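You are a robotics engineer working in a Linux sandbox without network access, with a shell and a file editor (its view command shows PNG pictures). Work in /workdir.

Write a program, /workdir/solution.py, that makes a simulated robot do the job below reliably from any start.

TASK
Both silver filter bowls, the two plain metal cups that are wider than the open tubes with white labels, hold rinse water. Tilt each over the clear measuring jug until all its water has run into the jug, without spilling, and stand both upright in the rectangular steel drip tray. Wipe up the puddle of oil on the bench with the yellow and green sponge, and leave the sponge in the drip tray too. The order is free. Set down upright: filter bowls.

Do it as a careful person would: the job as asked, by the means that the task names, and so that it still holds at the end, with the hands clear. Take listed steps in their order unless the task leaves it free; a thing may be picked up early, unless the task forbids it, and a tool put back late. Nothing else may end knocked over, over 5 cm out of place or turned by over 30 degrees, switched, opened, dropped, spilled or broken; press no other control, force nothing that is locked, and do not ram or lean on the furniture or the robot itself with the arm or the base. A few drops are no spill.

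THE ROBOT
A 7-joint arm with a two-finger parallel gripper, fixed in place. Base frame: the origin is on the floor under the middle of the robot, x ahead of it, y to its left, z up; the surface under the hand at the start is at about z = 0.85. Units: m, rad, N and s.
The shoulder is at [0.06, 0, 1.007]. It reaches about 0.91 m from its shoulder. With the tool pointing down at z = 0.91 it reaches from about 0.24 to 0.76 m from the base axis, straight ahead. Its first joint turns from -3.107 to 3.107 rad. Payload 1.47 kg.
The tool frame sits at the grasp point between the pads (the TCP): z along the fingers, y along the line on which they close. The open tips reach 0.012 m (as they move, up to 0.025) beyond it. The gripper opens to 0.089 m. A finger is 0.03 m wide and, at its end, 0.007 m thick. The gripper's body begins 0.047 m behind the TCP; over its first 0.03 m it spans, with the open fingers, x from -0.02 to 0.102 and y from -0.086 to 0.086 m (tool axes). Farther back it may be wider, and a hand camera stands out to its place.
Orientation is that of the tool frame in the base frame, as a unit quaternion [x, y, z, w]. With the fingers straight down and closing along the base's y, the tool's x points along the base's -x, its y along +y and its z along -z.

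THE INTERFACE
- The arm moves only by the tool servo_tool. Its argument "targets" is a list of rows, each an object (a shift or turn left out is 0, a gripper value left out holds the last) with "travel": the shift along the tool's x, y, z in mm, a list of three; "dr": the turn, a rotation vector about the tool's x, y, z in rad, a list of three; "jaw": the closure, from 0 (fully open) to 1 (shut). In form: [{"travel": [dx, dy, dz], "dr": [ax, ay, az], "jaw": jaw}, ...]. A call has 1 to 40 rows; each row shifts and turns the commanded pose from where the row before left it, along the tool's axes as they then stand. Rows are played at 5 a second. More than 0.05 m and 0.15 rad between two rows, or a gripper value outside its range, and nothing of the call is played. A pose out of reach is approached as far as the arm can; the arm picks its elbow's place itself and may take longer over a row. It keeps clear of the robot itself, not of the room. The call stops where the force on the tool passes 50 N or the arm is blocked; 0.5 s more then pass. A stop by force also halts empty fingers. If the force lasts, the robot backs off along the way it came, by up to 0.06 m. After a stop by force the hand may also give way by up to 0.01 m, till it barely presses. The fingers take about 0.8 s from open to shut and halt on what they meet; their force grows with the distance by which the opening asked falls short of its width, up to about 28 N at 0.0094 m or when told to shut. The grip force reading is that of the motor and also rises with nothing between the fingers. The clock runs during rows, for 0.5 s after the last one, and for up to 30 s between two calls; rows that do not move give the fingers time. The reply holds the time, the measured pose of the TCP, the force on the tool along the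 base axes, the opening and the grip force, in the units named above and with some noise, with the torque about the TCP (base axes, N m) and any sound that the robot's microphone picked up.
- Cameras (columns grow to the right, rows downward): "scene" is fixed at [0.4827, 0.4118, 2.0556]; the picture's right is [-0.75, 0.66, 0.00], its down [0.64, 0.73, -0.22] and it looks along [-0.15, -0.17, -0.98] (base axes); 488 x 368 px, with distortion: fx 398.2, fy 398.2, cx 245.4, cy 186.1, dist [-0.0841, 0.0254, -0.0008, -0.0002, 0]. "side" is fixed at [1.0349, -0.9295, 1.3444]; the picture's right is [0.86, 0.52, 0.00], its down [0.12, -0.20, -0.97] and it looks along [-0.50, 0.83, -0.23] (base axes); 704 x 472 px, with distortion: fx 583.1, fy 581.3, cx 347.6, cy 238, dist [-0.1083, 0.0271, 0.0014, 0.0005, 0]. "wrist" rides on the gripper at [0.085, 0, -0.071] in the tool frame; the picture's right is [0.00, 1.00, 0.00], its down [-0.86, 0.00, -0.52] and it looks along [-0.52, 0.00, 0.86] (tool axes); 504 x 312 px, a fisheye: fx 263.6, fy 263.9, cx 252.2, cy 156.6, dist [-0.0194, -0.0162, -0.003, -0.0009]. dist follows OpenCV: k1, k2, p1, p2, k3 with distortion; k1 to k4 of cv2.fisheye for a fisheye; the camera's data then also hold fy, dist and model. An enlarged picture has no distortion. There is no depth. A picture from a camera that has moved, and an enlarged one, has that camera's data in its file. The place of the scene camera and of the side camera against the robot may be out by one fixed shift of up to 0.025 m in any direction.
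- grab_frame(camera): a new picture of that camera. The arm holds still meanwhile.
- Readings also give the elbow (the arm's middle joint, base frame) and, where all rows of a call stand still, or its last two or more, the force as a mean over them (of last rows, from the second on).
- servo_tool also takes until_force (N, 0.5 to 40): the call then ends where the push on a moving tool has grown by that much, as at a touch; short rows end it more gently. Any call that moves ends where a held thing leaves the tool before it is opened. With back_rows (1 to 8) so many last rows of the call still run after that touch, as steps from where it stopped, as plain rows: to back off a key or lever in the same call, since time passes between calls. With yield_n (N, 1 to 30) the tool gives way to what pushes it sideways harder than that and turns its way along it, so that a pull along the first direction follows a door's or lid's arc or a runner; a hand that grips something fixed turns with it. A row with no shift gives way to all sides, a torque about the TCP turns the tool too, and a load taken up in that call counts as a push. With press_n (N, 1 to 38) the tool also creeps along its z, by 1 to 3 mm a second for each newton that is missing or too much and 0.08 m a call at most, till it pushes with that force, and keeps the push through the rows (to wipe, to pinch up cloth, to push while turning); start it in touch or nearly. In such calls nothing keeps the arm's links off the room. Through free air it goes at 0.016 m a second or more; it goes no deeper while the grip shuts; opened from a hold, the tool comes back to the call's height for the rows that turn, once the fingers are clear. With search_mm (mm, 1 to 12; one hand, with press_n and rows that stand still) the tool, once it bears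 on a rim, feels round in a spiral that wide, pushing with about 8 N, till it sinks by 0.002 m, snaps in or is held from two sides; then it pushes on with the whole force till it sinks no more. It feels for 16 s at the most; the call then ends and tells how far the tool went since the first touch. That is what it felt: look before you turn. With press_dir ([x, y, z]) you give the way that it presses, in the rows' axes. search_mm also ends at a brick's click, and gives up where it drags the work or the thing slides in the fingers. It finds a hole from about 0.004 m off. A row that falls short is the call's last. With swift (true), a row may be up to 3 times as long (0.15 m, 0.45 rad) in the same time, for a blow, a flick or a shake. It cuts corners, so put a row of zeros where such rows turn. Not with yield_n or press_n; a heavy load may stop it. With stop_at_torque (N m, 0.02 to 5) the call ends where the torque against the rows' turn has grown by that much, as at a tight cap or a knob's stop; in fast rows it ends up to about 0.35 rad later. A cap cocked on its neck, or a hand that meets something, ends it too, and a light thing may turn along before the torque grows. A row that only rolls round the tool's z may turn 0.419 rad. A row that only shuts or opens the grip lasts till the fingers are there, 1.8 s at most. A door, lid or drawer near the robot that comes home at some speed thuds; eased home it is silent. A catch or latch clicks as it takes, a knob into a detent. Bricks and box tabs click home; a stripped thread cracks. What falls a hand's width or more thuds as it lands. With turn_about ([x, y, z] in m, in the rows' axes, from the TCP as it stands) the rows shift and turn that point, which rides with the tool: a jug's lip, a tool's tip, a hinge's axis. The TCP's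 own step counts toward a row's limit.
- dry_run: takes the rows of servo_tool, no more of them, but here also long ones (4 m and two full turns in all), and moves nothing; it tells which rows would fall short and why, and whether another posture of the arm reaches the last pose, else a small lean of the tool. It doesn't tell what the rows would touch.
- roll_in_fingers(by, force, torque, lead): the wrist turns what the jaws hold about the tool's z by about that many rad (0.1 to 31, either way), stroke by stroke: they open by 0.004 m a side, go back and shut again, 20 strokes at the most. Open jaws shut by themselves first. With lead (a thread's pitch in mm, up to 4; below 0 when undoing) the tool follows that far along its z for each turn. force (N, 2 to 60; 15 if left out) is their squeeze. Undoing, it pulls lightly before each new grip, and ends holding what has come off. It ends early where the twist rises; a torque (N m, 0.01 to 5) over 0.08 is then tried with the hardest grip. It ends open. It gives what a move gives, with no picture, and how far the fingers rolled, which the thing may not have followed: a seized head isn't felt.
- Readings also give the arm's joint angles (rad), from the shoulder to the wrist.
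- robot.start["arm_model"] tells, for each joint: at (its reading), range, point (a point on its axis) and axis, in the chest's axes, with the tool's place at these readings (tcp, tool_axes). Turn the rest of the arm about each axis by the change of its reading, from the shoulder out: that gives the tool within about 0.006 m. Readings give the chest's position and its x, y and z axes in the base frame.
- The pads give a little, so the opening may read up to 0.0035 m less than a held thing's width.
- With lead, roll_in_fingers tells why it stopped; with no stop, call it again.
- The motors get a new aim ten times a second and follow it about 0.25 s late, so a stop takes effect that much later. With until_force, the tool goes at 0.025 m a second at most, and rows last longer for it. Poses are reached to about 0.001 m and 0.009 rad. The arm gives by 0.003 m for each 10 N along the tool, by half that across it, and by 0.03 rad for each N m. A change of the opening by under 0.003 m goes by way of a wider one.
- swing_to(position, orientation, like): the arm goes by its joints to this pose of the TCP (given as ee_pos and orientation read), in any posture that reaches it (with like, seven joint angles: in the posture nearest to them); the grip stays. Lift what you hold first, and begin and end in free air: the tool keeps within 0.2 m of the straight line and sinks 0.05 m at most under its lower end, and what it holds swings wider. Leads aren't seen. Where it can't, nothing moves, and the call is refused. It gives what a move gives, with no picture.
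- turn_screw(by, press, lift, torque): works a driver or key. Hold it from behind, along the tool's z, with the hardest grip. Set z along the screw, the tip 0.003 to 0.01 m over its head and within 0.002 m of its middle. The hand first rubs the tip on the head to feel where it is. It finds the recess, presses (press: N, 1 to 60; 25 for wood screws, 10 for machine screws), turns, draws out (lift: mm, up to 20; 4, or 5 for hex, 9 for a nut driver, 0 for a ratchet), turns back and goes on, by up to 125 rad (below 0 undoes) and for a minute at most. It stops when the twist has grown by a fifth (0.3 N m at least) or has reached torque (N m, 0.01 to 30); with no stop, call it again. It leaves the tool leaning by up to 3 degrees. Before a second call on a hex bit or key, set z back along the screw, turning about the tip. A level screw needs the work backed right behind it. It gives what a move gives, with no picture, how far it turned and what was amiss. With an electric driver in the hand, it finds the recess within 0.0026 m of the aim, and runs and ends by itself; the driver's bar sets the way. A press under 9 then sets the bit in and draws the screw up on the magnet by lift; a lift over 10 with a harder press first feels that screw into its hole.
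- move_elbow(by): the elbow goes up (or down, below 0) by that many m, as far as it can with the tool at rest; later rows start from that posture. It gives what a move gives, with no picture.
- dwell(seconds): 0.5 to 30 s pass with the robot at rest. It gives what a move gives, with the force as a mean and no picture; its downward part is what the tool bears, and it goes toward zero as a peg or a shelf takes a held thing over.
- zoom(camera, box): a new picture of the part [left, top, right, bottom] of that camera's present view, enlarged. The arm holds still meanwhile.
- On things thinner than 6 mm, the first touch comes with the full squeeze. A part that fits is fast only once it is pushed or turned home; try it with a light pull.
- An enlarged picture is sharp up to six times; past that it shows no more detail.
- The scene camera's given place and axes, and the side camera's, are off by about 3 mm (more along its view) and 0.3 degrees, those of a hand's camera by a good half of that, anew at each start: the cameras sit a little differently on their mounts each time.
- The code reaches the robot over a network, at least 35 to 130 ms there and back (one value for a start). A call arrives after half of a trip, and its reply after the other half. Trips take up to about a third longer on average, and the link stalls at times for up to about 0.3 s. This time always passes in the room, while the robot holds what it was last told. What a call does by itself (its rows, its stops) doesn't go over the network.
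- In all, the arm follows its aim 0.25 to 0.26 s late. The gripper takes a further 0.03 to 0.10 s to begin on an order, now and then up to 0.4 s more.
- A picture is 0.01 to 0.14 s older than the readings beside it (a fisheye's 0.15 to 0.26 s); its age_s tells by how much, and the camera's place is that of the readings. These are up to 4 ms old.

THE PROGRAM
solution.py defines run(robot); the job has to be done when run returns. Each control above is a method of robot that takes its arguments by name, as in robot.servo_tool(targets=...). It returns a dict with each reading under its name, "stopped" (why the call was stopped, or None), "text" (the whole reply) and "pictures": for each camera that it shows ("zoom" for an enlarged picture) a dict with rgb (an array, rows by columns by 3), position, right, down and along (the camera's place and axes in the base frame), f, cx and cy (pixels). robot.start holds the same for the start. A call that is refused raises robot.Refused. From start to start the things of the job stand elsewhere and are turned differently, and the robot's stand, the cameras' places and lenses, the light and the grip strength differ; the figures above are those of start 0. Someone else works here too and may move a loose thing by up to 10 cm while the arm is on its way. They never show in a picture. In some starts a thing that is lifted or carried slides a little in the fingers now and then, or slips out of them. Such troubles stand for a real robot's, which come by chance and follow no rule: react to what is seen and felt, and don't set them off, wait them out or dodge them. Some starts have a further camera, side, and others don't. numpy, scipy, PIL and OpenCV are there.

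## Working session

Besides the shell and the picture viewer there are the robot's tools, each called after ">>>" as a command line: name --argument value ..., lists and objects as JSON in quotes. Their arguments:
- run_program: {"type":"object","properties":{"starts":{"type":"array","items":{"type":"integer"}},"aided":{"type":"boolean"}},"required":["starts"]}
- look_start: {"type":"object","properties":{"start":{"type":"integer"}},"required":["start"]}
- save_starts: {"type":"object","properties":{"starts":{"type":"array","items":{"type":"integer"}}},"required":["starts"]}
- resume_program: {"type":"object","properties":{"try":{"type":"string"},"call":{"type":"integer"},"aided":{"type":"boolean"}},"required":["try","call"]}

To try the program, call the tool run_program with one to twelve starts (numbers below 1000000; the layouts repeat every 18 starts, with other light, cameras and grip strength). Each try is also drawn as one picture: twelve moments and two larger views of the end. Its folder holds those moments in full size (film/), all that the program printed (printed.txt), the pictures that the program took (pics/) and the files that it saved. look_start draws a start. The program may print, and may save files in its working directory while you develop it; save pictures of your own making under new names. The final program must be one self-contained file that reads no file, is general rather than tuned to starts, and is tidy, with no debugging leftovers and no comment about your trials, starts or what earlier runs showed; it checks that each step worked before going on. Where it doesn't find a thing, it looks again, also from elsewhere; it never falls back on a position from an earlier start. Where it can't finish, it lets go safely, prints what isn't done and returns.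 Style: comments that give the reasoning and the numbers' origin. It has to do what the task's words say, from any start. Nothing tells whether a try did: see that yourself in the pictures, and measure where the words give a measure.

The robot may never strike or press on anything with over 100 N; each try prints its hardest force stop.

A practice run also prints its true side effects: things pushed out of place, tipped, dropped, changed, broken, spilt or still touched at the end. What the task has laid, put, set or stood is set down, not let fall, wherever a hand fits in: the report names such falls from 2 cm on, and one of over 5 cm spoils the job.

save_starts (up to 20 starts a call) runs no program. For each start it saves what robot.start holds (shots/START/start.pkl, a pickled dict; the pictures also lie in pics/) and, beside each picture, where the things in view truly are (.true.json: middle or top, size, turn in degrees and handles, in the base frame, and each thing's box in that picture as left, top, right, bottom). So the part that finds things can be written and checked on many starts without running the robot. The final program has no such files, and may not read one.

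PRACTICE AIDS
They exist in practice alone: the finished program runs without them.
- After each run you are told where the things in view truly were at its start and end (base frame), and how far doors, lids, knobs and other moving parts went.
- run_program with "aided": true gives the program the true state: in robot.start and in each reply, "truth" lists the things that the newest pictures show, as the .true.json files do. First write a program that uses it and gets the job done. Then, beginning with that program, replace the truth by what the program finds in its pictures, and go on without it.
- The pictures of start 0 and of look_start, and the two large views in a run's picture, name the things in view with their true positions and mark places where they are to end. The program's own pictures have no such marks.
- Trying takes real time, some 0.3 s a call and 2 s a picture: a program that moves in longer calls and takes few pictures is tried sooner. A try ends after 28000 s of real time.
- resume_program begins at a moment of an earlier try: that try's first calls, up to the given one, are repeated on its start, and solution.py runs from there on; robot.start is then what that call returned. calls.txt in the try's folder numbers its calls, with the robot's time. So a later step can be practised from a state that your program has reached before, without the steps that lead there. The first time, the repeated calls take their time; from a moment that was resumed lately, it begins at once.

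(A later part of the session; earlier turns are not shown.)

>>> run_program --starts '[45,46,47,49,50,51,52,53]' --aided true

```text
start 45: the program ran to its end; ended at 412 s after 304 calls; force stops 0; side effects: none; picture: runs/015_start45/film.png
truly, at the start (base frame, m): filter bowl middle [0.524, 0.182, 0.91], turned -58.0 degrees; measuring jug middle [0.445, 0.077, 0.922], turned -38.0 degrees; drip tray top [0.74, -0.15, 0.854], turned 152.0 degrees; filter bowl middle [0.37, 0.226, 0.91], turned -25.0 degrees; sponge middle [0.59, 0.474, 0.866]
truly, at the end (base frame, m): filter bowl middle [0.801, -0.23, 0.914], turned 22.0 degrees; measuring jug middle [0.445, 0.076, 0.922], turned -38.0 degrees; drip tray top [0.74, -0.15, 0.854], turned 152.0 degrees; filter bowl middle [0.642, -0.149, 0.914], turned 45.0 degrees; sponge middle [0.746, -0.137, 0.87]; drip tray middle [0.74, -0.15, 0.875], turned 152.0 degrees
truly, parts that move: tare key slides from 0 (shut) to 2 (open) mm: -0 at the start, -0 to -0 on the way, -0 at the end; ultrasonic bath power button slides from 0 (shut) to 2 (open) mm: -0 at the start, -0 to -0 on the way, -0 at the end; ultrasonic bath timer knob turns from 0 (shut) to 270 (open) degrees: 0 at the start, 0 to 0 on the way, 0 at the end
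oil 500 [0.58  0.302]
hold 66 check_bowl [ 1.  0. -1.  0.] 30 0.073
poured about 147 ml; the bowl weighs 2.39 N
hold 94 check_bowl [ 3. -0.  2. -6.] 30 0.073
hold 111 check_bowl [ 2. -0.  3.  5.] 30 0.073
MOVED bowl [ 0.794 -0.231] [ 0.801 -0.23 ] 116 [ 0.79 -0.23  0.94 -0.31  0.52] stand_bowl/recheck/view
sponge 139 check_sponge [ 1.  0. 25.] 0.0476 5.1
oil left 0
hold 202 check_bowl [ 1.  0. -0.  0.] 30 0.0726
poured about 162 ml; the bowl weighs 2.33 N
hold 233 check_bowl [ 1. -0.  1. -2.] 30 0.0726
hold 256 check_bowl [1. 0. 0. 2.] 30 0.0726
oil 0 
DONE

start 46: the program ran to its end; ended at 431 s after 369 calls; force stops 0; side effects: bowl tipped; spilled 128 ml or g; spilled 20 ml, which were soaked up; bowl was dropped, not set down; sponge was laid on the spill, not wiped over it; something was spilt; picture: runs/015_start46/film.png
truly, at the start (base frame, m): filter bowl middle [0.434, 0.095, 0.91], turned -63.0 degrees; measuring jug middle [0.576, 0.067, 0.922], turned 45.0 degrees; drip tray top [0.735, -0.113, 0.854], turned -45.0 degrees; filter bowl middle [0.414, 0.28, 0.91], turned -5.0 degrees; sponge middle [0.566, 0.434, 0.866]
truly, at the end (base frame, m): filter bowl middle [0.434, 0.095, 0.91], turned -63.0 degrees; measuring jug middle [0.595, 0.038, 0.922], turned 41.0 degrees; drip tray top [0.735, -0.113, 0.854], turned -45.0 degrees; filter bowl middle [0.588, 0.153, 0.886], turned -114.0 degrees; sponge middle [0.566, 0.434, 0.866]; filter housing middle [0.807, 0.191, 0.995], turned -41.0 degrees; drip tray middle [0.735, -0.113, 0.875], turned -45.0 degrees; tare key middle [0.697, 0.477, 0.872], slid to -0.0 (shut 0.0, open 0.002); metal sleeve middle [0.902, 0.004, 0.905], turned -33.0 degrees; nut middle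 [0.461, 0.518, 0.868], turned -5.0 degrees; steel parts dish middle [0.453, 0.537, 0.871], turned -45.0 degrees; nut middle [0.462, 0.545, 0.868], turned -25.0 degrees; metal sleeve middle [0.986, 0.081, 0.905], turned -53.0 degrees; nut middle [0.434, 0.544, 0.868], turned -45.0 degrees
truly, parts that move: tare key slides from 0 (shut) to 2 (open) mm: -0 at the start, -0 to -0 on the way, -0 at the end; ultrasonic bath power button slides from 0 (shut) to 2 (open) mm: -0 at the start, -0 to -0 on the way, -0 at the end
oil 503 [0.58 0.3 ]
hold 73 check_bowl [-33.  -0.  24.   1.] 30 0.0719
hold 96 check_bowl [-29.   1.  30.  -7.] 30 0.0719
# 99 servo_tool 120.0 [0.5518, 0.0985, 1.069] 0.0001 stopped in row 12: the held thing left the tool; the commanded pose is now the measured one ['heard: thud']
TROUBLE 99 a move was stopped: stopped in row 12: the held thing left the tool; the commanded pose is now the measured one
   filter bowl [0.434, 0.095, 0.91] 0
   filter bowl [0.596, 0.17, 0.886] 89
   sponge [0.566, 0.434, 0.866] None
oil 514 [0.58  0.299]
hold 156 check_bowl [  54. -168.  239.  -30.] 30 0.0001
TROUBLE 156 bowl lost
   filter bowl [0.434, 0.095, 0.91] 0
   filter bowl [0.596, 0.171, 0.886] 89
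   sponge [0.566, 0.434, 0.866] None
oil 495 [0.58  0.299]
TROUBLE 230 the fingers closed to 0.0004 m, not on a bowl
   filter bowl [0.434, 0.095, 0.91] 0
   filter bowl [0.594, 0.164, 0.886] 89
   sponge [0.566, 0.434, 0.866] None
oil 495 [0.58 0.3 ]
TROUBLE 297 the fingers closed to 0.0001 m, not on a bowl
   filter bowl [0.434, 0.095, 0.91] 0
   filter bowl [0.593, 0.158, 0.886] 89
   sponge [0.566, 0.434, 0.866] None
oil 493 [0.58 0.3 ]
TROUBLE 366 the fingers closed to 0.0001 m, not on a bowl
   filter bowl [0.434, 0.095, 0.91] 0
   filter bowl [0.588, 0.151, 0.886] 89
   sponge [0.566, 0.434, 0.866] None

start 47: the program ran to its end; ended at 495 s after 387 calls; force stops 0; side effects: none; picture: runs/015_start47/film.png
truly, at the start (base frame, m): filter bowl middle [0.257, 0.195, 0.91], turned 115.0 degrees; measuring jug middle [0.5, 0.047, 0.922], turned 45.0 degrees; drip tray top [0.655, -0.134, 0.854], turned -62.0 degrees; filter bowl middle [0.281, 0.375, 0.91], turned 26.0 degrees; sponge middle [0.438, 0.396, 0.866]
truly, at the end (base frame, m): filter bowl middle [0.663, -0.233, 0.914], turned -20.0 degrees; measuring jug middle [0.5, 0.047, 0.922], turned 45.0 degrees; drip tray top [0.655, -0.134, 0.854], turned -62.0 degrees; filter bowl middle [0.578, -0.073, 0.914], turned 94.0 degrees; sponge middle [0.665, -0.126, 0.87]; drip tray middle [0.655, -0.134, 0.875], turned -62.0 degrees
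truly, parts that move: tare key slides from 0 (shut) to 2 (open) mm: -0 at the start, -0 to -0 on the way, -0 at the end; ultrasonic bath power button slides from 0 (shut) to 2 (open) mm: -0 at the start, -0 to -0 on the way, -0 at the end; ultrasonic bath timer knob turns from 0 (shut) to 270 (open) degrees: 0 at the start, 0 to 0 on the way, 0 at the end
oil 503 [0.507 0.276]
sponge 60 check_sponge [-2.  0. 24.] 0.0472 5.6
TROUBLE 60 there is no clear way to wipe
   filter bowl [0.257, 0.195, 0.91] 0
   filter bowl [0.281, 0.375, 0.91] 0
   sponge [0.396, 0.349, 1.101] None
oil 506 [0.507 0.299]
oil left 0
hold 161 check_bowl [1. 0. 0. 0.] 30 0.0723
hold 182 check_bowl [ 2. -0.  1. -3.] 30 0.0718
poured about 153 ml; the bowl weighs 2.43 N
hold 189 check_bowl [ 3.  0.  2. -5.] 30 0.0711
hold 208 check_bowl [ 2. 11.  4.  5.] 30 0.0711
MOVED bowl [ 0.655 -0.232] [ 0.663 -0.233] 213 [ 0.65 -0.23  0.94 -0.37  0.53] stand_bowl/recheck/view
hold 247 check_bowl [-1. -1. -0.  0.] 30 0.0728
hold 264 check_bowl [-0.  0.  1. -2.] 30 0.0728
poured about 152 ml; the bowl weighs 2.38 N
hold 271 check_bowl [ 2. -0.  4. -5.] 30 0.0728
hold 292 check_bowl [ 1. -0.  3.  5.] 30 0.0728
MOVED bowl [ 0.574 -0.08 ] [ 0.578 -0.073] 297 [ 0.57 -0.09  0.95  0.89  0.53] stand_bowl/recheck/view
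oil 19 [ 0.597 -0.291]
TROUBLE 345 there is no clear way to take the sponge
   filter bowl [0.663, -0.233, 0.914] 0
   filter bowl [0.578, -0.073, 0.914] 0
   sponge [0.665, -0.126, 0.87] None
oil 0 
DONE

start 49: the program ran to its end; ended at 569 s after 454 calls; force stops 0; side effects: none; picture: runs/015_start49/film.png
truly, at the start (base frame, m): filter bowl middle [0.411, 0.238, 0.91], turned -175.0 degrees; measuring jug middle [0.484, 0.041, 0.922], turned -22.0 degrees; drip tray top [0.75, -0.191, 0.854], turned -42.0 degrees; filter bowl middle [0.254, 0.347, 0.91], turned 21.0 degrees; sponge middle [0.474, 0.361, 0.866]
truly, at the end (base frame, m): filter bowl middle [0.784, -0.286, 0.914], turned -100.0 degrees; measuring jug middle [0.484, 0.041, 0.922], turned -22.0 degrees; drip tray top [0.75, -0.191, 0.854], turned -42.0 degrees; filter bowl middle [0.659, -0.166, 0.914], turned -80.0 degrees; sponge middle [0.76, -0.182, 0.87]; drip tray middle [0.75, -0.191, 0.875], turned -42.0 degrees; metal sleeve middle [0.866, -0.031, 0.905], turned -33.0 degrees; filter housing middle [0.771, 0.156, 0.995], turned -41.0 degrees
truly, parts that move: tare key slides from 0 (shut) to 2 (open) mm: -0 at the start, -0 to -0 on the way, -0 at the end; ultrasonic bath power button slides from 0 (shut) to 2 (open) mm: -0 at the start, -0 to -0 on the way, -0 at the end; ultrasonic bath timer knob turns from 0 (shut) to 270 (open) degrees: 0 at the start, 0 to 0 on the way, 0 at the end
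oil 549 [0.548 0.268]
hold 73 check_bowl [ 0.  0. -0.  0.] 30 0.0714
hold 97 check_bowl [ 0.  1.  2. -2.] 30 0.0714
poured about 149 ml; the bowl weighs 2.36 N
hold 120 check_bowl [1. 1. 1. 2.] 30 0.0714
sponge 147 check_sponge [ 1. -1. 27.] 0.0476 4.7
TROUBLE 147 there is no clear way to wipe
   filter bowl [0.784, -0.286, 0.914] 0
   filter bowl [0.254, 0.347, 0.91] 0
   sponge [0.415, 0.311, 1.1] None
oil 530 [0.546 0.265]
oil left 0
hold 257 check_bowl [ 2.  0. -0.  0.] 30 0.0726
hold 277 check_bowl [-3. -0.  2. -3.] 30 0.0726
poured about 136 ml; the bowl weighs 2.32 N
hold 303 check_bowl [-3. -0.  3.  3.] 30 0.0726
MOVED bowl [ 0.655 -0.168] [ 0.659 -0.166] 308 [ 0.65 -0.17  0.95  0.51  0.52] stand_bowl/recheck/view
oil 18 [0.887 0.164]
TROUBLE 354 there is no clear way to take the sponge
   filter bowl [0.784, -0.286, 0.914] 0
   filter bowl [0.659, -0.166, 0.914] 0
   sponge [0.76, -0.182, 0.87] None
oil 35 [0.878 0.207]
TROUBLE 402 there is no clear way to take the sponge
   filter bowl [0.784, -0.286, 0.914] 0
   filter bowl [0.659, -0.166, 0.914] 0
   sponge [0.76, -0.182, 0.87] None
oil 31 [0.875 0.211]
TROUBLE 451 there is no clear way to take the sponge
   filter bowl [0.784, -0.286, 0.914] 0
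   filter bowl [0.659, -0.166, 0.914] 0
   sponge [0.76, -0.182, 0.87] None

start 50: the program ran to its end; ended at 399 s after 300 calls; force stops 0; side effects: none; picture: runs/015_start50/film.png
truly, at the start (base frame, m): filter bowl middle [0.254, 0.262, 0.91], turned 134.0 degrees; measuring jug middle [0.541, 0.102, 0.922], turned 45.0 degrees; drip tray top [0.66, -0.092, 0.854], turned 139.0 degrees; filter bowl middle [0.374, 0.346, 0.91], turned -40.0 degrees; sponge middle [0.57, 0.466, 0.866]
truly, at the end (base frame, m): filter bowl middle [0.576, -0.064, 0.914], turned 37.0 degrees; measuring jug middle [0.541, 0.102, 0.922], turned 45.0 degrees; drip tray top [0.66, -0.092, 0.854], turned 139.0 degrees; filter bowl middle [0.696, -0.183, 0.914], turned 1.0 degrees; sponge middle [0.667, -0.083, 0.87]; drip tray middle [0.66, -0.092, 0.875], turned 139.0 degrees
truly, parts that move: tare key slides from 0 (shut) to 2 (open) mm: -0 at the start, -0 to -0 on the way, -0 at the end; ultrasonic bath power button slides from 0 (shut) to 2 (open) mm: -0 at the start, -0 to -0 on the way, -0 at the end; ultrasonic bath timer knob turns from 0 (shut) to 270 (open) degrees: 0 at the start, 0 to 0 on the way, 0 at the end
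oil 497 [0.543 0.335]
sponge 59 check_sponge [-2. -1. 27.] 0.0479 5.1
oil left 0
hold 118 check_bowl [ 2. -0.  1.  0.] 30 0.0725
poured about 152 ml; the bowl weighs 2.20 N
hold 165 check_bowl [ 1. -8.  1.  0.] 30 0.0725
hold 198 check_bowl [-0. -0.  1.  0.] 30 0.0722
poured about 143 ml; the bowl weighs 2.30 N
hold 228 check_bowl [ 3.  0.  5. -7.] 30 0.0722
hold 253 check_bowl [3. 1. 5. 7.] 30 0.0722
MOVED bowl [ 0.565 -0.07 ] [ 0.576 -0.064] 258 [ 0.56 -0.08  0.95  0.65  0.53] stand_bowl/recheck/view
oil 0 
DONE

start 51: the program ran to its end; ended at 466 s after 342 calls; force stops 0; side effects: none; picture: runs/015_start51/film.png
truly, at the start (base frame, m): filter bowl middle [0.363, 0.303, 0.91], turned 52.0 degrees; measuring jug middle [0.505, 0.067, 0.922], turned 45.0 degrees; drip tray top [0.663, -0.189, 0.854], turned -44.0 degrees; filter bowl middle [0.291, 0.247, 0.91], turned -47.0 degrees; sponge middle [0.591, 0.393, 0.866]
truly, at the end (base frame, m): filter bowl middle [0.693, -0.282, 0.914], turned -152.0 degrees; measuring jug middle [0.505, 0.067, 0.922], turned 45.0 degrees; drip tray top [0.663, -0.189, 0.854], turned -44.0 degrees; filter bowl middle [0.573, -0.165, 0.914], turned -40.0 degrees; sponge middle [0.653, -0.164, 0.87]; drip tray middle [0.663, -0.189, 0.875], turned -44.0 degrees
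truly, parts that move: tare key slides from 0 (shut) to 2 (open) mm: -0 at the start, -0 to -0 on the way, -0 at the end; ultrasonic bath power button slides from 0 (shut) to 2 (open) mm: -0 at the start, -0 to -0 on the way, -0 at the end; ultrasonic bath timer knob turns from 0 (shut) to 270 (open) degrees: 0 at the start, 0 to 0 on the way, 0 at the end
oil 502 [0.51  0.304]
hold 70 check_bowl [ 1. -0.  1.  0.] 30 0.0709
poured about 159 ml; the bowl weighs 2.36 N
sponge 142 check_sponge [ 0. -0. 27.] 0.0475 4.6
TROUBLE 142 there is no clear way to wipe
   filter bowl [0.693, -0.282, 0.914] 0
   filter bowl [0.291, 0.247, 0.91] 0
   sponge [0.518, 0.335, 1.099] None
oil 505 [0.511 0.299]
oil left 0
hold 245 check_bowl [ 2. -0. -0.  0.] 30 0.0725
poured about 142 ml; the bowl weighs 2.41 N
hold 279 check_bowl [ 2.  1.  1. -2.] 30 0.0725
hold 295 check_bowl [2. 0. 1. 2.] 30 0.0725
MOVED bowl [ 0.569 -0.162] [ 0.573 -0.165] 300 [ 0.56 -0.16  0.94 -0.3   0.53] stand_bowl/recheck/view
oil 0 
DONE

start 52: the program ran to its end; ended at 649 s after 492 calls; force stops 0; side effects: sponge is still touched; picture: runs/015_start52/film.png
truly, at the start (base frame, m): filter bowl middle [0.4, 0.265, 0.91], turned 141.0 degrees; measuring jug middle [0.444, 0.064, 0.922], turned -136.0 degrees; drip tray top [0.649, -0.076, 0.854], turned -44.0 degrees; filter bowl middle [0.167, 0.363, 0.91], turned -77.0 degrees; sponge middle [0.403, 0.431, 0.866]
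truly, at the end (base frame, m): filter bowl middle [0.705, -0.155, 0.914], turned -141.0 degrees; measuring jug middle [0.449, 0.04, 0.922], turned -135.0 degrees; drip tray top [0.649, -0.076, 0.854], turned -44.0 degrees; filter bowl middle [0.622, 0.026, 0.914], turned -154.0 degrees; sponge middle [0.622, -0.065, 1.105]; drip tray middle [0.649, -0.076, 0.875], turned -44.0 degrees; metal sleeve middle [0.795, 0.039, 0.905], turned -33.0 degrees; filter housing middle [0.7, 0.227, 0.995], turned -41.0 degrees; metal sleeve middle [0.902, 0.018, 0.905], turned -43.0 degrees; metal sleeve middle [0.88, 0.117, 0.905], turned -53.0 degrees; scouring pad middle [0.955, -0.113, 0.855]
truly, parts that move: tare key slides from 0 (shut) to 2 (open) mm: -0 at the start, -0 to -0 on the way, -0 at the end; ultrasonic bath power button slides from 0 (shut) to 2 (open) mm: -0 at the start, -0 to -0 on the way, -0 at the end; ultrasonic bath timer knob turns from 0 (shut) to 270 (open) degrees: 0 at the start, 0 to 0 on the way, 0 at the end
oil 513 [0.477 0.335]
hold 68 check_bowl [-1. -0. -0.  0.] 30 0.0732
poured about 131 ml; the bowl weighs 2.58 N
hold 98 check_bowl [ 10.  -0.  12. -22.] 30 0.0732
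hold 124 check_bowl [ 9.  0. 13. 22.] 30 0.0732
MOVED bowl [ 0.679 -0.169] [ 0.705 -0.155] 129 [ 0.67 -0.17  0.95  0.52  0.52] stand_bowl/recheck/view
TROUBLE 129 moved
   filter bowl [0.705, -0.155, 0.914] 0
   filter bowl [0.167, 0.363, 0.91] 0
   sponge [0.403, 0.431, 0.866] None
oil 492 [0.473 0.337]
sponge 197 check_sponge [ 1. -0. 26.] 0.0474 5.5
oil left 0
hold 260 check_bowl [0. 0. 1. 0.] 30 0.0723
hold 280 check_bowl [ 2.  0.  4. -4.] 30 0.0721
poured about 164 ml; the bowl weighs 2.29 N
hold 287 check_bowl [ 2.  0.  6. -4.] 30 0.0713
hold 310 check_bowl [2. 1. 5. 4.] 30 0.0713
MOVED bowl [0.619 0.017] [0.622 0.026] 315 [0.62 0.01 0.95 1.34 0.52] stand_bowl/recheck/view
oil 5 [0.828 0.12 ]
sponge 376 check_sponge [ 1. -1. 22.] 0.0476 5.5
TROUBLE 376 there is no clear way to wipe
   filter bowl [0.705, -0.155, 0.914] 0
   filter bowl [0.622, 0.026, 0.914] 0
   sponge [0.622, -0.067, 1.105] None
oil 0 
oil 8 [0.826 0.12 ]
sponge 490 check_sponge [ 2.  0. 22.] 0.0478 5.8
TROUBLE 490 there is no clear way to wipe
   filter bowl [0.705, -0.155, 0.914] 0
   filter bowl [0.622, 0.026, 0.914] 0
   sponge [0.622, -0.065, 1.105] None

start 53: the program ran to its end; ended at 448 s after 354 calls; force stops 0; side effects: none; picture: runs/015_start53/film.png
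truly, at the start (base frame, m): filter bowl middle [0.303, 0.142, 0.91], turned 149.0 degrees; measuring jug middle [0.456, 0.06, 0.922], turned -49.0 degrees; drip tray top [0.674, -0.103, 0.854], turned 134.0 degrees; filter bowl middle [0.159, 0.424, 0.91], turned 152.0 degrees; sponge middle [0.403, 0.431, 0.866]
truly, at the end (base frame, m): filter bowl middle [0.747, -0.174, 0.914], turned -139.0 degrees; measuring jug middle [0.462, 0.018, 0.922], turned -45.0 degrees; drip tray top [0.674, -0.103, 0.854], turned 134.0 degrees; filter bowl middle [0.646, -0.009, 0.914], turned 89.0 degrees; sponge middle [0.683, -0.094, 0.87]; drip tray middle [0.674, -0.103, 0.875], turned 134.0 degrees
truly, parts that move: tare key slides from 0 (shut) to 2 (open) mm: -0 at the start, -0 to -0 on the way, -0 at the end; ultrasonic bath power button slides from 0 (shut) to 2 (open) mm: -0 at the start, -0 to -0 on the way, -0 at the end; ultrasonic bath timer knob turns from 0 (shut) to 270 (open) degrees: 0 at the start, 0 to 0 on the way, 0 at the end
oil 521 [0.475 0.334]
sponge 60 check_sponge [ 0.  0. 25.] 0.0478 5.2
oil left 0
hold 122 check_bowl [2. 0. 1. 0.] 30 0.0728
poured about 337 ml; the bowl weighs 0.66 N
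hold 153 check_bowl [ 30.   0.  20. -52.] 30 0.0728
hold 166 check_bowl [ 15.  -1.  16. -20.] 30 0.0728
hold 177 check_bowl [15.  0. 15. 30.] 30 0.0728
MOVED bowl [ 0.701 -0.197] [ 0.747 -0.174] 182 [ 0.69 -0.2   0.95  0.49  0.52] stand_bowl/recheck/view
TROUBLE 182 moved
   filter bowl [0.747, -0.174, 0.914] 0
   filter bowl [0.159, 0.424, 0.91] 0
   sponge [0.683, -0.094, 0.87] None
oil 0 
hold 256 check_bowl [-0. -1. -1.  0.] 30 0.0713
poured about 145 ml; the bowl weighs 2.30 N
oil 0 
DONE
```

```bash
cd /workdir; wc -l src/*.py dev/*.py; cat src/10_head.py src/20_arm.py
```

```text
   89 src/10_head.py
  196 src/20_arm.py
  112 src/30_eyes.py
   51 src/35_colour.py
  117 src/40_hand.py
  453 src/50_job.py
   78 dev/aided.py
   29 dev/collect.py
    6 dev/collect2.py
    4 dev/colpos.py
   30 dev/common.py
   15 dev/dbg.py
   11 dev/ikcmp.py
    2 dev/lib.py
    9 dev/mast.py
   19 dev/meas.py
   84 dev/mlib.py
   12 dev/mont.py
  103 dev/offline.py
   11 dev/probe.py
   14 dev/sheet.py
    9 dev/sheet2.py
   22 dev/sheet3.py
   27 dev/t1.py
   15 dev/t2.py
   33 dev/why.py
 1551 total
"""Empty both filter bowls into the jug, stand them in the drip tray, wipe up the oil and
leave the sponge in the tray.

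The overhead camera tells roughly where things are. Each is then measured with the hand's
camera, once more just before it is used, since it may have been moved meanwhile. Every motion
is chosen among many candidates, which are first played on a model of the arm and the bench.

Units are m, rad, N and s, in the base frame. A pose is (x, y, z, yaw, dip): the fingers point
toward the heading yaw and dip below the level, they close along a level line, and the hand's
camera is on their upper or forward side.
"""
from dataclasses import dataclass, replace
from functools import partial
from itertools import product

import cv2
import numpy as np
from scipy import ndimage, optimize
from scipy.spatial.transform import Rotation

rad = np.radians

# Sizes of the things, measured on enlarged pictures of them.
BENCH = 0.85                            # height of the bench top, from the task
BOWL_R, BOWL_H = 0.037, 0.12            # the collar at the rim; the body is 2 mm slimmer
JUG_R, JUG_H = 0.06, 0.145              # at the mouth
HANDLE_OUT, HANDLE_H = 0.112, 0.135     # how far the jug's handle stands from its axis, its top
TRAY_HALF, TRAY_H = np.array([0.14, 0.10]), 0.05
TRAY_FLOOR = BENCH + 0.004
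SPONGE_HALF, SPONGE_H = np.array([0.045, 0.03]), 0.032

# Radius and height of the upright round things. The last three are only kept clear of.
ROUND = {"bowl": (BOWL_R, BOWL_H), "jug": (JUG_R, JUG_H), "tube": (0.03, 0.11),
         "housing": (0.055, 0.29), "dish": (0.076, 0.042)}
PLATE_R, PLATE_H = 0.114, 0.012         # the plate under the housing

# The robot: from the task's figures, and its stand as the cameras show it.
SHOULDER = np.array([0.06, 0.0, 1.007])
MAST = np.array([-0.08, 0.17])
CAMERA_ON_TOOL = np.array([0.085, 0.0, -0.071])
CAMERA_DIP = rad(31)                    # it looks this much steeper than the fingers point
FULL_OPENING = 0.089
UP = np.array([0.0, 0.0, 1.0])


class Trouble(Exception):
    """A step did not go as planned; the message tells what was seen or felt."""


@dataclass
class Thing:
    kind: str
    xy: np.ndarray
    yaw: float | None = None            # long side of tray or sponge, handle of the jug
    score: float = 1.0                  # how well the pictures bear it out


def heading(angle):
    """Level unit vectors (x, y) toward these angles."""
    return np.stack([np.cos(angle), np.sin(angle)], -1)


def polar(xy):
    """Distance and bearing from the arm's first axis."""
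    d = np.asarray(xy)[..., :2] - SHOULDER[:2]
    return np.hypot(d[..., 0], d[..., 1]), np.arctan2(d[..., 1], d[..., 0])


def wrap(angle, period=2 * np.pi):
    return (angle + period / 2) % period - period / 2


def to_local(xy, centre, yaw):
    """Coordinates along and across a thing that lies at centre, turned by yaw."""
    d = np.asarray(xy) - centre
    return np.stack([d @ heading(yaw), d @ heading(yaw + np.pi / 2)], -1)


def from_local(uv, centre, yaw):
    uv = np.asarray(uv)
    return centre + uv[..., :1] * heading(yaw) + uv[..., 1:] * heading(yaw + np.pi / 2)


def box_gap(xy, centre, yaw, half):
    """Distance from a rectangle's outline, below zero inside it."""
    d = np.abs(to_local(xy, centre, yaw)) - half
    return np.linalg.norm(np.maximum(d, 0), axis=-1) + np.minimum(d.max(-1), 0)


# ---------------------------------------------------------------- the arm's model

ARC_LEGS = 6


def tool_axes(pose):
    """Rotation matrices of poses; the columns are the tool's x, y and z."""
    pose = np.asarray(pose)
    c, s = np.cos(pose[..., 3]), np.sin(pose[..., 3])
    cd, sd = np.cos(pose[..., 4]), np.sin(pose[..., 4])
    columns = [(sd * c, sd * s, cd), (s, -c, 0 * c), (cd * c, cd * s, -sd)]
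    return np.stack([np.stack(column, -1) for column in columns], -1)


def pose_with(point_on_tool, place, yaw, dip):
    """The pose that brings a point that rides on the tool to this place."""
    return np.r_[place - tool_axes([0, 0, 0, yaw, dip]) @ point_on_tool, yaw, dip]


def shifted(pose, up=0.0, back=0.0):
    """The pose raised, and drawn back against its heading."""
    return pose + np.r_[-back * heading(pose[3]), up, 0, 0]


def arc(a, b):
    """Poses from a to b that go round the robot's base rather than past it."""
    (ra, ta), (rb, tb) = polar(a), polar(b)
    share = np.linspace(0, 1, ARC_LEGS + 1)[1:, None]
    poses = a + share * (b - a)
    radius, bearing = ra + share * (rb - ra), ta + share[:, 0] * (tb - ta)
    poses[:, :2] = SHOULDER[:2] + radius * heading(bearing)
    return list(poses)


def hand_spheres(opening):
    """The gripper as spheres (x, y, z, radius) in the tool frame; the first 12 are the pads."""
    half = opening / 2
    tip = 0.012 + 0.3 * min(FULL_OPENING - opening, 0.04)   # the tips advance as they close
    pads = [(x, side * (half + 0.006), tip - z, 0.007)
            for x in (-0.008, 0.008) for side in (-1, 1) for z in (0.007, 0.022, 0.038)]
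    links = [(0, side * y, tip - z, 0.012) for side in (-1, 1)
             for y, z in ((half + 0.009, 0.05), (0.045 + half / 2, 0.063),
                          (0.054 + half / 2, 0.079))]
    body = [(0, y, -0.071, 0.025) for y in (-0.028, 0, 0.028)]
    body += [(0, y, z, 0.036) for y in (-0.016, 0.016) for z in (-0.10, -0.135)]
    body += [(0, 0, -0.172, 0.055), (0, 0, -0.215, 0.045), (0, 0, -0.255, 0.05)]
    cameras = [(0.088, 0, -0.074, 0.021), (0.06, 0, -0.105, 0.012), (-0.044, 0, -0.102, 0.028)]
    return np.array(pads + links + body + cameras)


def solids(things):
    """Things as upright solids: (level distance from the outline as a function, top)."""
    def post(xy, radius, height):
        return lambda at: np.linalg.norm(at - xy, axis=-1) - radius, BENCH + height

    out = []
    for t in things:
        if t.kind == "tray":
            out.append((lambda at, t=t: np.abs(box_gap(at, t.xy, t.yaw, TRAY_HALF)) - 0.003,
                        BENCH + TRAY_H))
        elif t.kind == "sponge":
            out.append((lambda at, t=t: box_gap(at, t.xy, t.yaw, SPONGE_HALF), BENCH + SPONGE_H))
        else:
            out.append(post(t.xy, *ROUND[t.kind]))
        if t.kind == "housing":
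            out.append(post(t.xy, PLATE_R, PLATE_H))
        if t.kind == "jug" and t.yaw is not None:
            half = np.array([(HANDLE_OUT - JUG_R) / 2, 0.012])
            middle = t.xy + (JUG_R + half[0]) * heading(t.yaw)
            out.append((lambda at, t=t, m=middle, h=half: box_gap(at, m, t.yaw, h),
                        BENCH + HANDLE_H))
    return out


def solid_gaps(centres, radii, obstacles):
    """For each set of spheres, its least distance from each solid."""
    gaps = []
    for outline, top in obstacles:
        side, above = outline(centres[..., :2]), centres[..., 2] - top
        gap = np.hypot(np.maximum(side, 0), np.maximum(above, 0))
        gaps.append((gap + np.minimum(np.maximum(side, above), 0) - radii).min(-1))
    return gaps


class Arm:
    """Kinematics from arm_model. The controller moves the joints as little as it can for each
    step of the tool, so least-norm steps foretell where the elbow and the wrist will be."""

    def __init__(self, start):
        model, chest = start["arm_model"], np.array(start["chest position"])
        self.at, self.limits = np.array(model["at"]), np.array(model["range"])
        # With the third joint much beyond this, a move and its reverse end in different postures.
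        self.limits[2] = -1.4, 1.4
        self.points = np.array(model["point"]) + chest
        self.axes = np.array(model["axis"]) / np.linalg.norm(model["axis"], axis=1)[:, None]
        self.cross = np.cross(self.axes[:, None], -np.eye(3))   # matrices of "axis x ..."
        self.tcp = np.array(model["tcp"]) + chest
        self.tool = Rotation.from_quat(start["orientation"]).as_matrix()
        self.stretch = np.linalg.norm(self.points[[3, 4]] - self.points[[1, 3]], axis=1).sum()

    def forward(self, q):
        """TCP, tool axes, and a point and the axis of each joint, for rows of joint angles."""
        turn, shift = np.tile(np.eye(3), (len(q), 1, 1)), np.zeros((len(q), 3))
        points, axes = [], []
        for j, k in enumerate(self.cross):
            points.append(turn @ self.points[j] + shift)
            axes.append(turn @ self.axes[j])
            angle = (q[:, j] - self.at[j])[:, None, None]
            turn = turn @ (np.eye(3) + np.sin(angle) * k + (1 - np.cos(angle)) * (k @ k))
            shift = points[-1] - turn @ self.points[j]
        return turn @ self.tcp + shift, turn @ self.tool, np.stack(points, 1), np.stack(axes, 1)

    def step(self, q, poses, rounds, square=False):
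        """Joint angles moved toward the poses by damped least-norm steps. With square, the
        arm's spare freedom draws the third joint to 0, and so the elbow to its highest."""
        goal = tool_axes(poses)
        for _ in range(rounds):
            tcp, tool, points, axes = self.forward(q)
            turn = Rotation.from_matrix(goal @ tool.transpose(0, 2, 1)).as_rotvec()
            error = np.concatenate([poses[:, :3] - tcp, turn], 1)[..., None]
            jac_t = np.concatenate([np.cross(axes, tcp[:, None] - points), axes], 2)
            gram = jac_t.transpose(0, 2, 1) @ jac_t + 2e-5 * np.eye(6)
            dq = (jac_t @ np.linalg.solve(gram, error))[..., 0]
            if square:
                spare = np.eye(7)[2] - (jac_t @ np.linalg.solve(gram, jac_t[:, 2, :, None]))[..., 0]
                dq -= spare * q[:, 2:3] / (spare[:, 2:3] + 0.02)
            q = q + dq / np.maximum(1, np.abs(dq).max(1, keepdims=True) / 0.3)
        return q

    def squared(self, q, pose):
        """The square posture for the pose that the arm has with these joint angles."""
        seed = np.r_[polar(self.forward(q[None])[2][0, 4])[1], q[1], 0, q[3:]]
        return self.step(seed[None], pose[None], 20, square=True)[0]

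    def gaps(self, links, spheres, obstacles):
        """Least distances of the hand and the arm from each obstacle and from the robot."""
        tcp, tool, points, axes = links
        hand = tcp[:, None] + spheres[:, :3] @ tool.transpose(0, 2, 1)
        wrist, elbow = points[:, 4], points[:, 3]
        near = np.stack([wrist - 0.05 * axes[:, 5], wrist + 0.04 * axes[:, 5],
                         wrist - 0.06 * axes[:, 4] - 0.045 * axes[:, 5],
                         wrist - 0.12 * axes[:, 4]], 1)
        far = np.stack([wrist - d * axes[:, 4] for d in (0.19, 0.26, 0.33)] + [elbow], 1)
        centres = np.concatenate([hand, near, far], 1)
        radii = np.r_[spheres[:, 3], [0.052] * 4, 0.058, 0.062, 0.065, 0.075]
        gaps = solid_gaps(centres, radii, obstacles)
        gaps.append((centres[:, -8:, 2] - radii[-8:]).min(1) - BENCH - 0.06)  # over flat clutter
        gaps.append((np.linalg.norm(centres[..., :2] - MAST, axis=-1) - radii).min(1) - 0.03)
        head = np.r_[MAST, 1.6]
        gaps.append((np.linalg.norm(centres - head, axis=-1) - radii).min(1) - 0.15)
        # The hand and the wrist against the base and the upper arm, taken as two capsules.
        centres, radii = centres[:, :-4] - SHOULDER, radii[:-4]
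        for link in (np.tile(-0.3 * UP, (len(tcp), 1)), elbow - SHOULDER):
            share = np.einsum("nsk,nk->ns", centres, link) / (link ** 2).sum(1)[:, None]
            nearest = np.clip(share, 0, 1)[..., None] * link[:, None]
            gaps.append((np.linalg.norm(centres - nearest, axis=-1) - radii).min(1) - 0.07)
        return np.stack(gaps, 1)

    def rate(self, q_now, paths, square_legs, spheres, obstacles):
        """Plays paths (lists of poses, all from the present one) and gives each one's cost;
        infinite where it is out of reach, meets a joint's limit or would touch something.
        On so many first legs the posture is kept square."""
        paths = np.array(paths)
        q = np.tile(self.squared(q_now, paths[0, 0]) if square_legs else q_now, (len(paths), 1))
        first = self.gaps(self.forward(q[:1]), spheres, obstacles)[0]
        least = np.minimum(0.003, first - 0.002)    # a path may lead out of a tight place
        gaps = np.full((len(paths), len(first)), 1.0)
        spare_angle, spare_reach = np.ones(len(paths)), np.ones(len(paths))
        travel, live = np.zeros(len(paths)), np.arange(len(paths))
        for leg in range(paths.shape[1] - 1):
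            change = np.abs(paths[live, leg + 1] - paths[live, leg])
            count = int(np.ceil((change / [0.03, 0.03, 0.03, 0.15, 0.15]).max()))
            for share in np.linspace(0, 1, count + 1)[1:]:
                poses = (1 - share) * paths[live, leg] + share * paths[live, leg + 1]
                moved = self.step(q[live], poses, 3, square=leg < square_legs)
                links = self.forward(moved)
                jump = np.abs(moved - q[live]).max(1)
                q[live] = moved
                travel[live] += jump
                gaps[live] = np.minimum(gaps[live], self.gaps(links, spheres, obstacles))
                spare = np.minimum(moved - self.limits[:, 0], self.limits[:, 1] - moved).min(1)
                spare_angle[live] = np.minimum(spare_angle[live], spare)
                spare = self.stretch - np.linalg.norm(links[2][:, 4] - SHOULDER, axis=1)
                spare_reach[live] = np.minimum(spare_reach[live], spare)
                good = np.linalg.norm(links[0] - poses[:, :3], axis=1) < 0.002
                good &= (gaps[live] > least).all(1) & (jump < 0.6)
                live = live[good & (spare_angle[live] > 0.08) & (spare_reach[live] > 0.003)]
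                if not len(live):
                    return np.full(len(paths), np.inf)
        # Room beyond 4 cm, 0.4 rad to a limit or 3 cm to full stretch gains nothing more.
        cost = (4 * (np.maximum(0, 1 - gaps / 0.04) ** 2).sum(1) + 0.1 * travel
                + np.maximum(0, 1 - spare_angle / 0.4) ** 2
                + np.maximum(0, 1 - spare_reach / 0.03) ** 2)
        return np.where(np.isin(np.arange(len(paths)), live), cost, np.inf)
```

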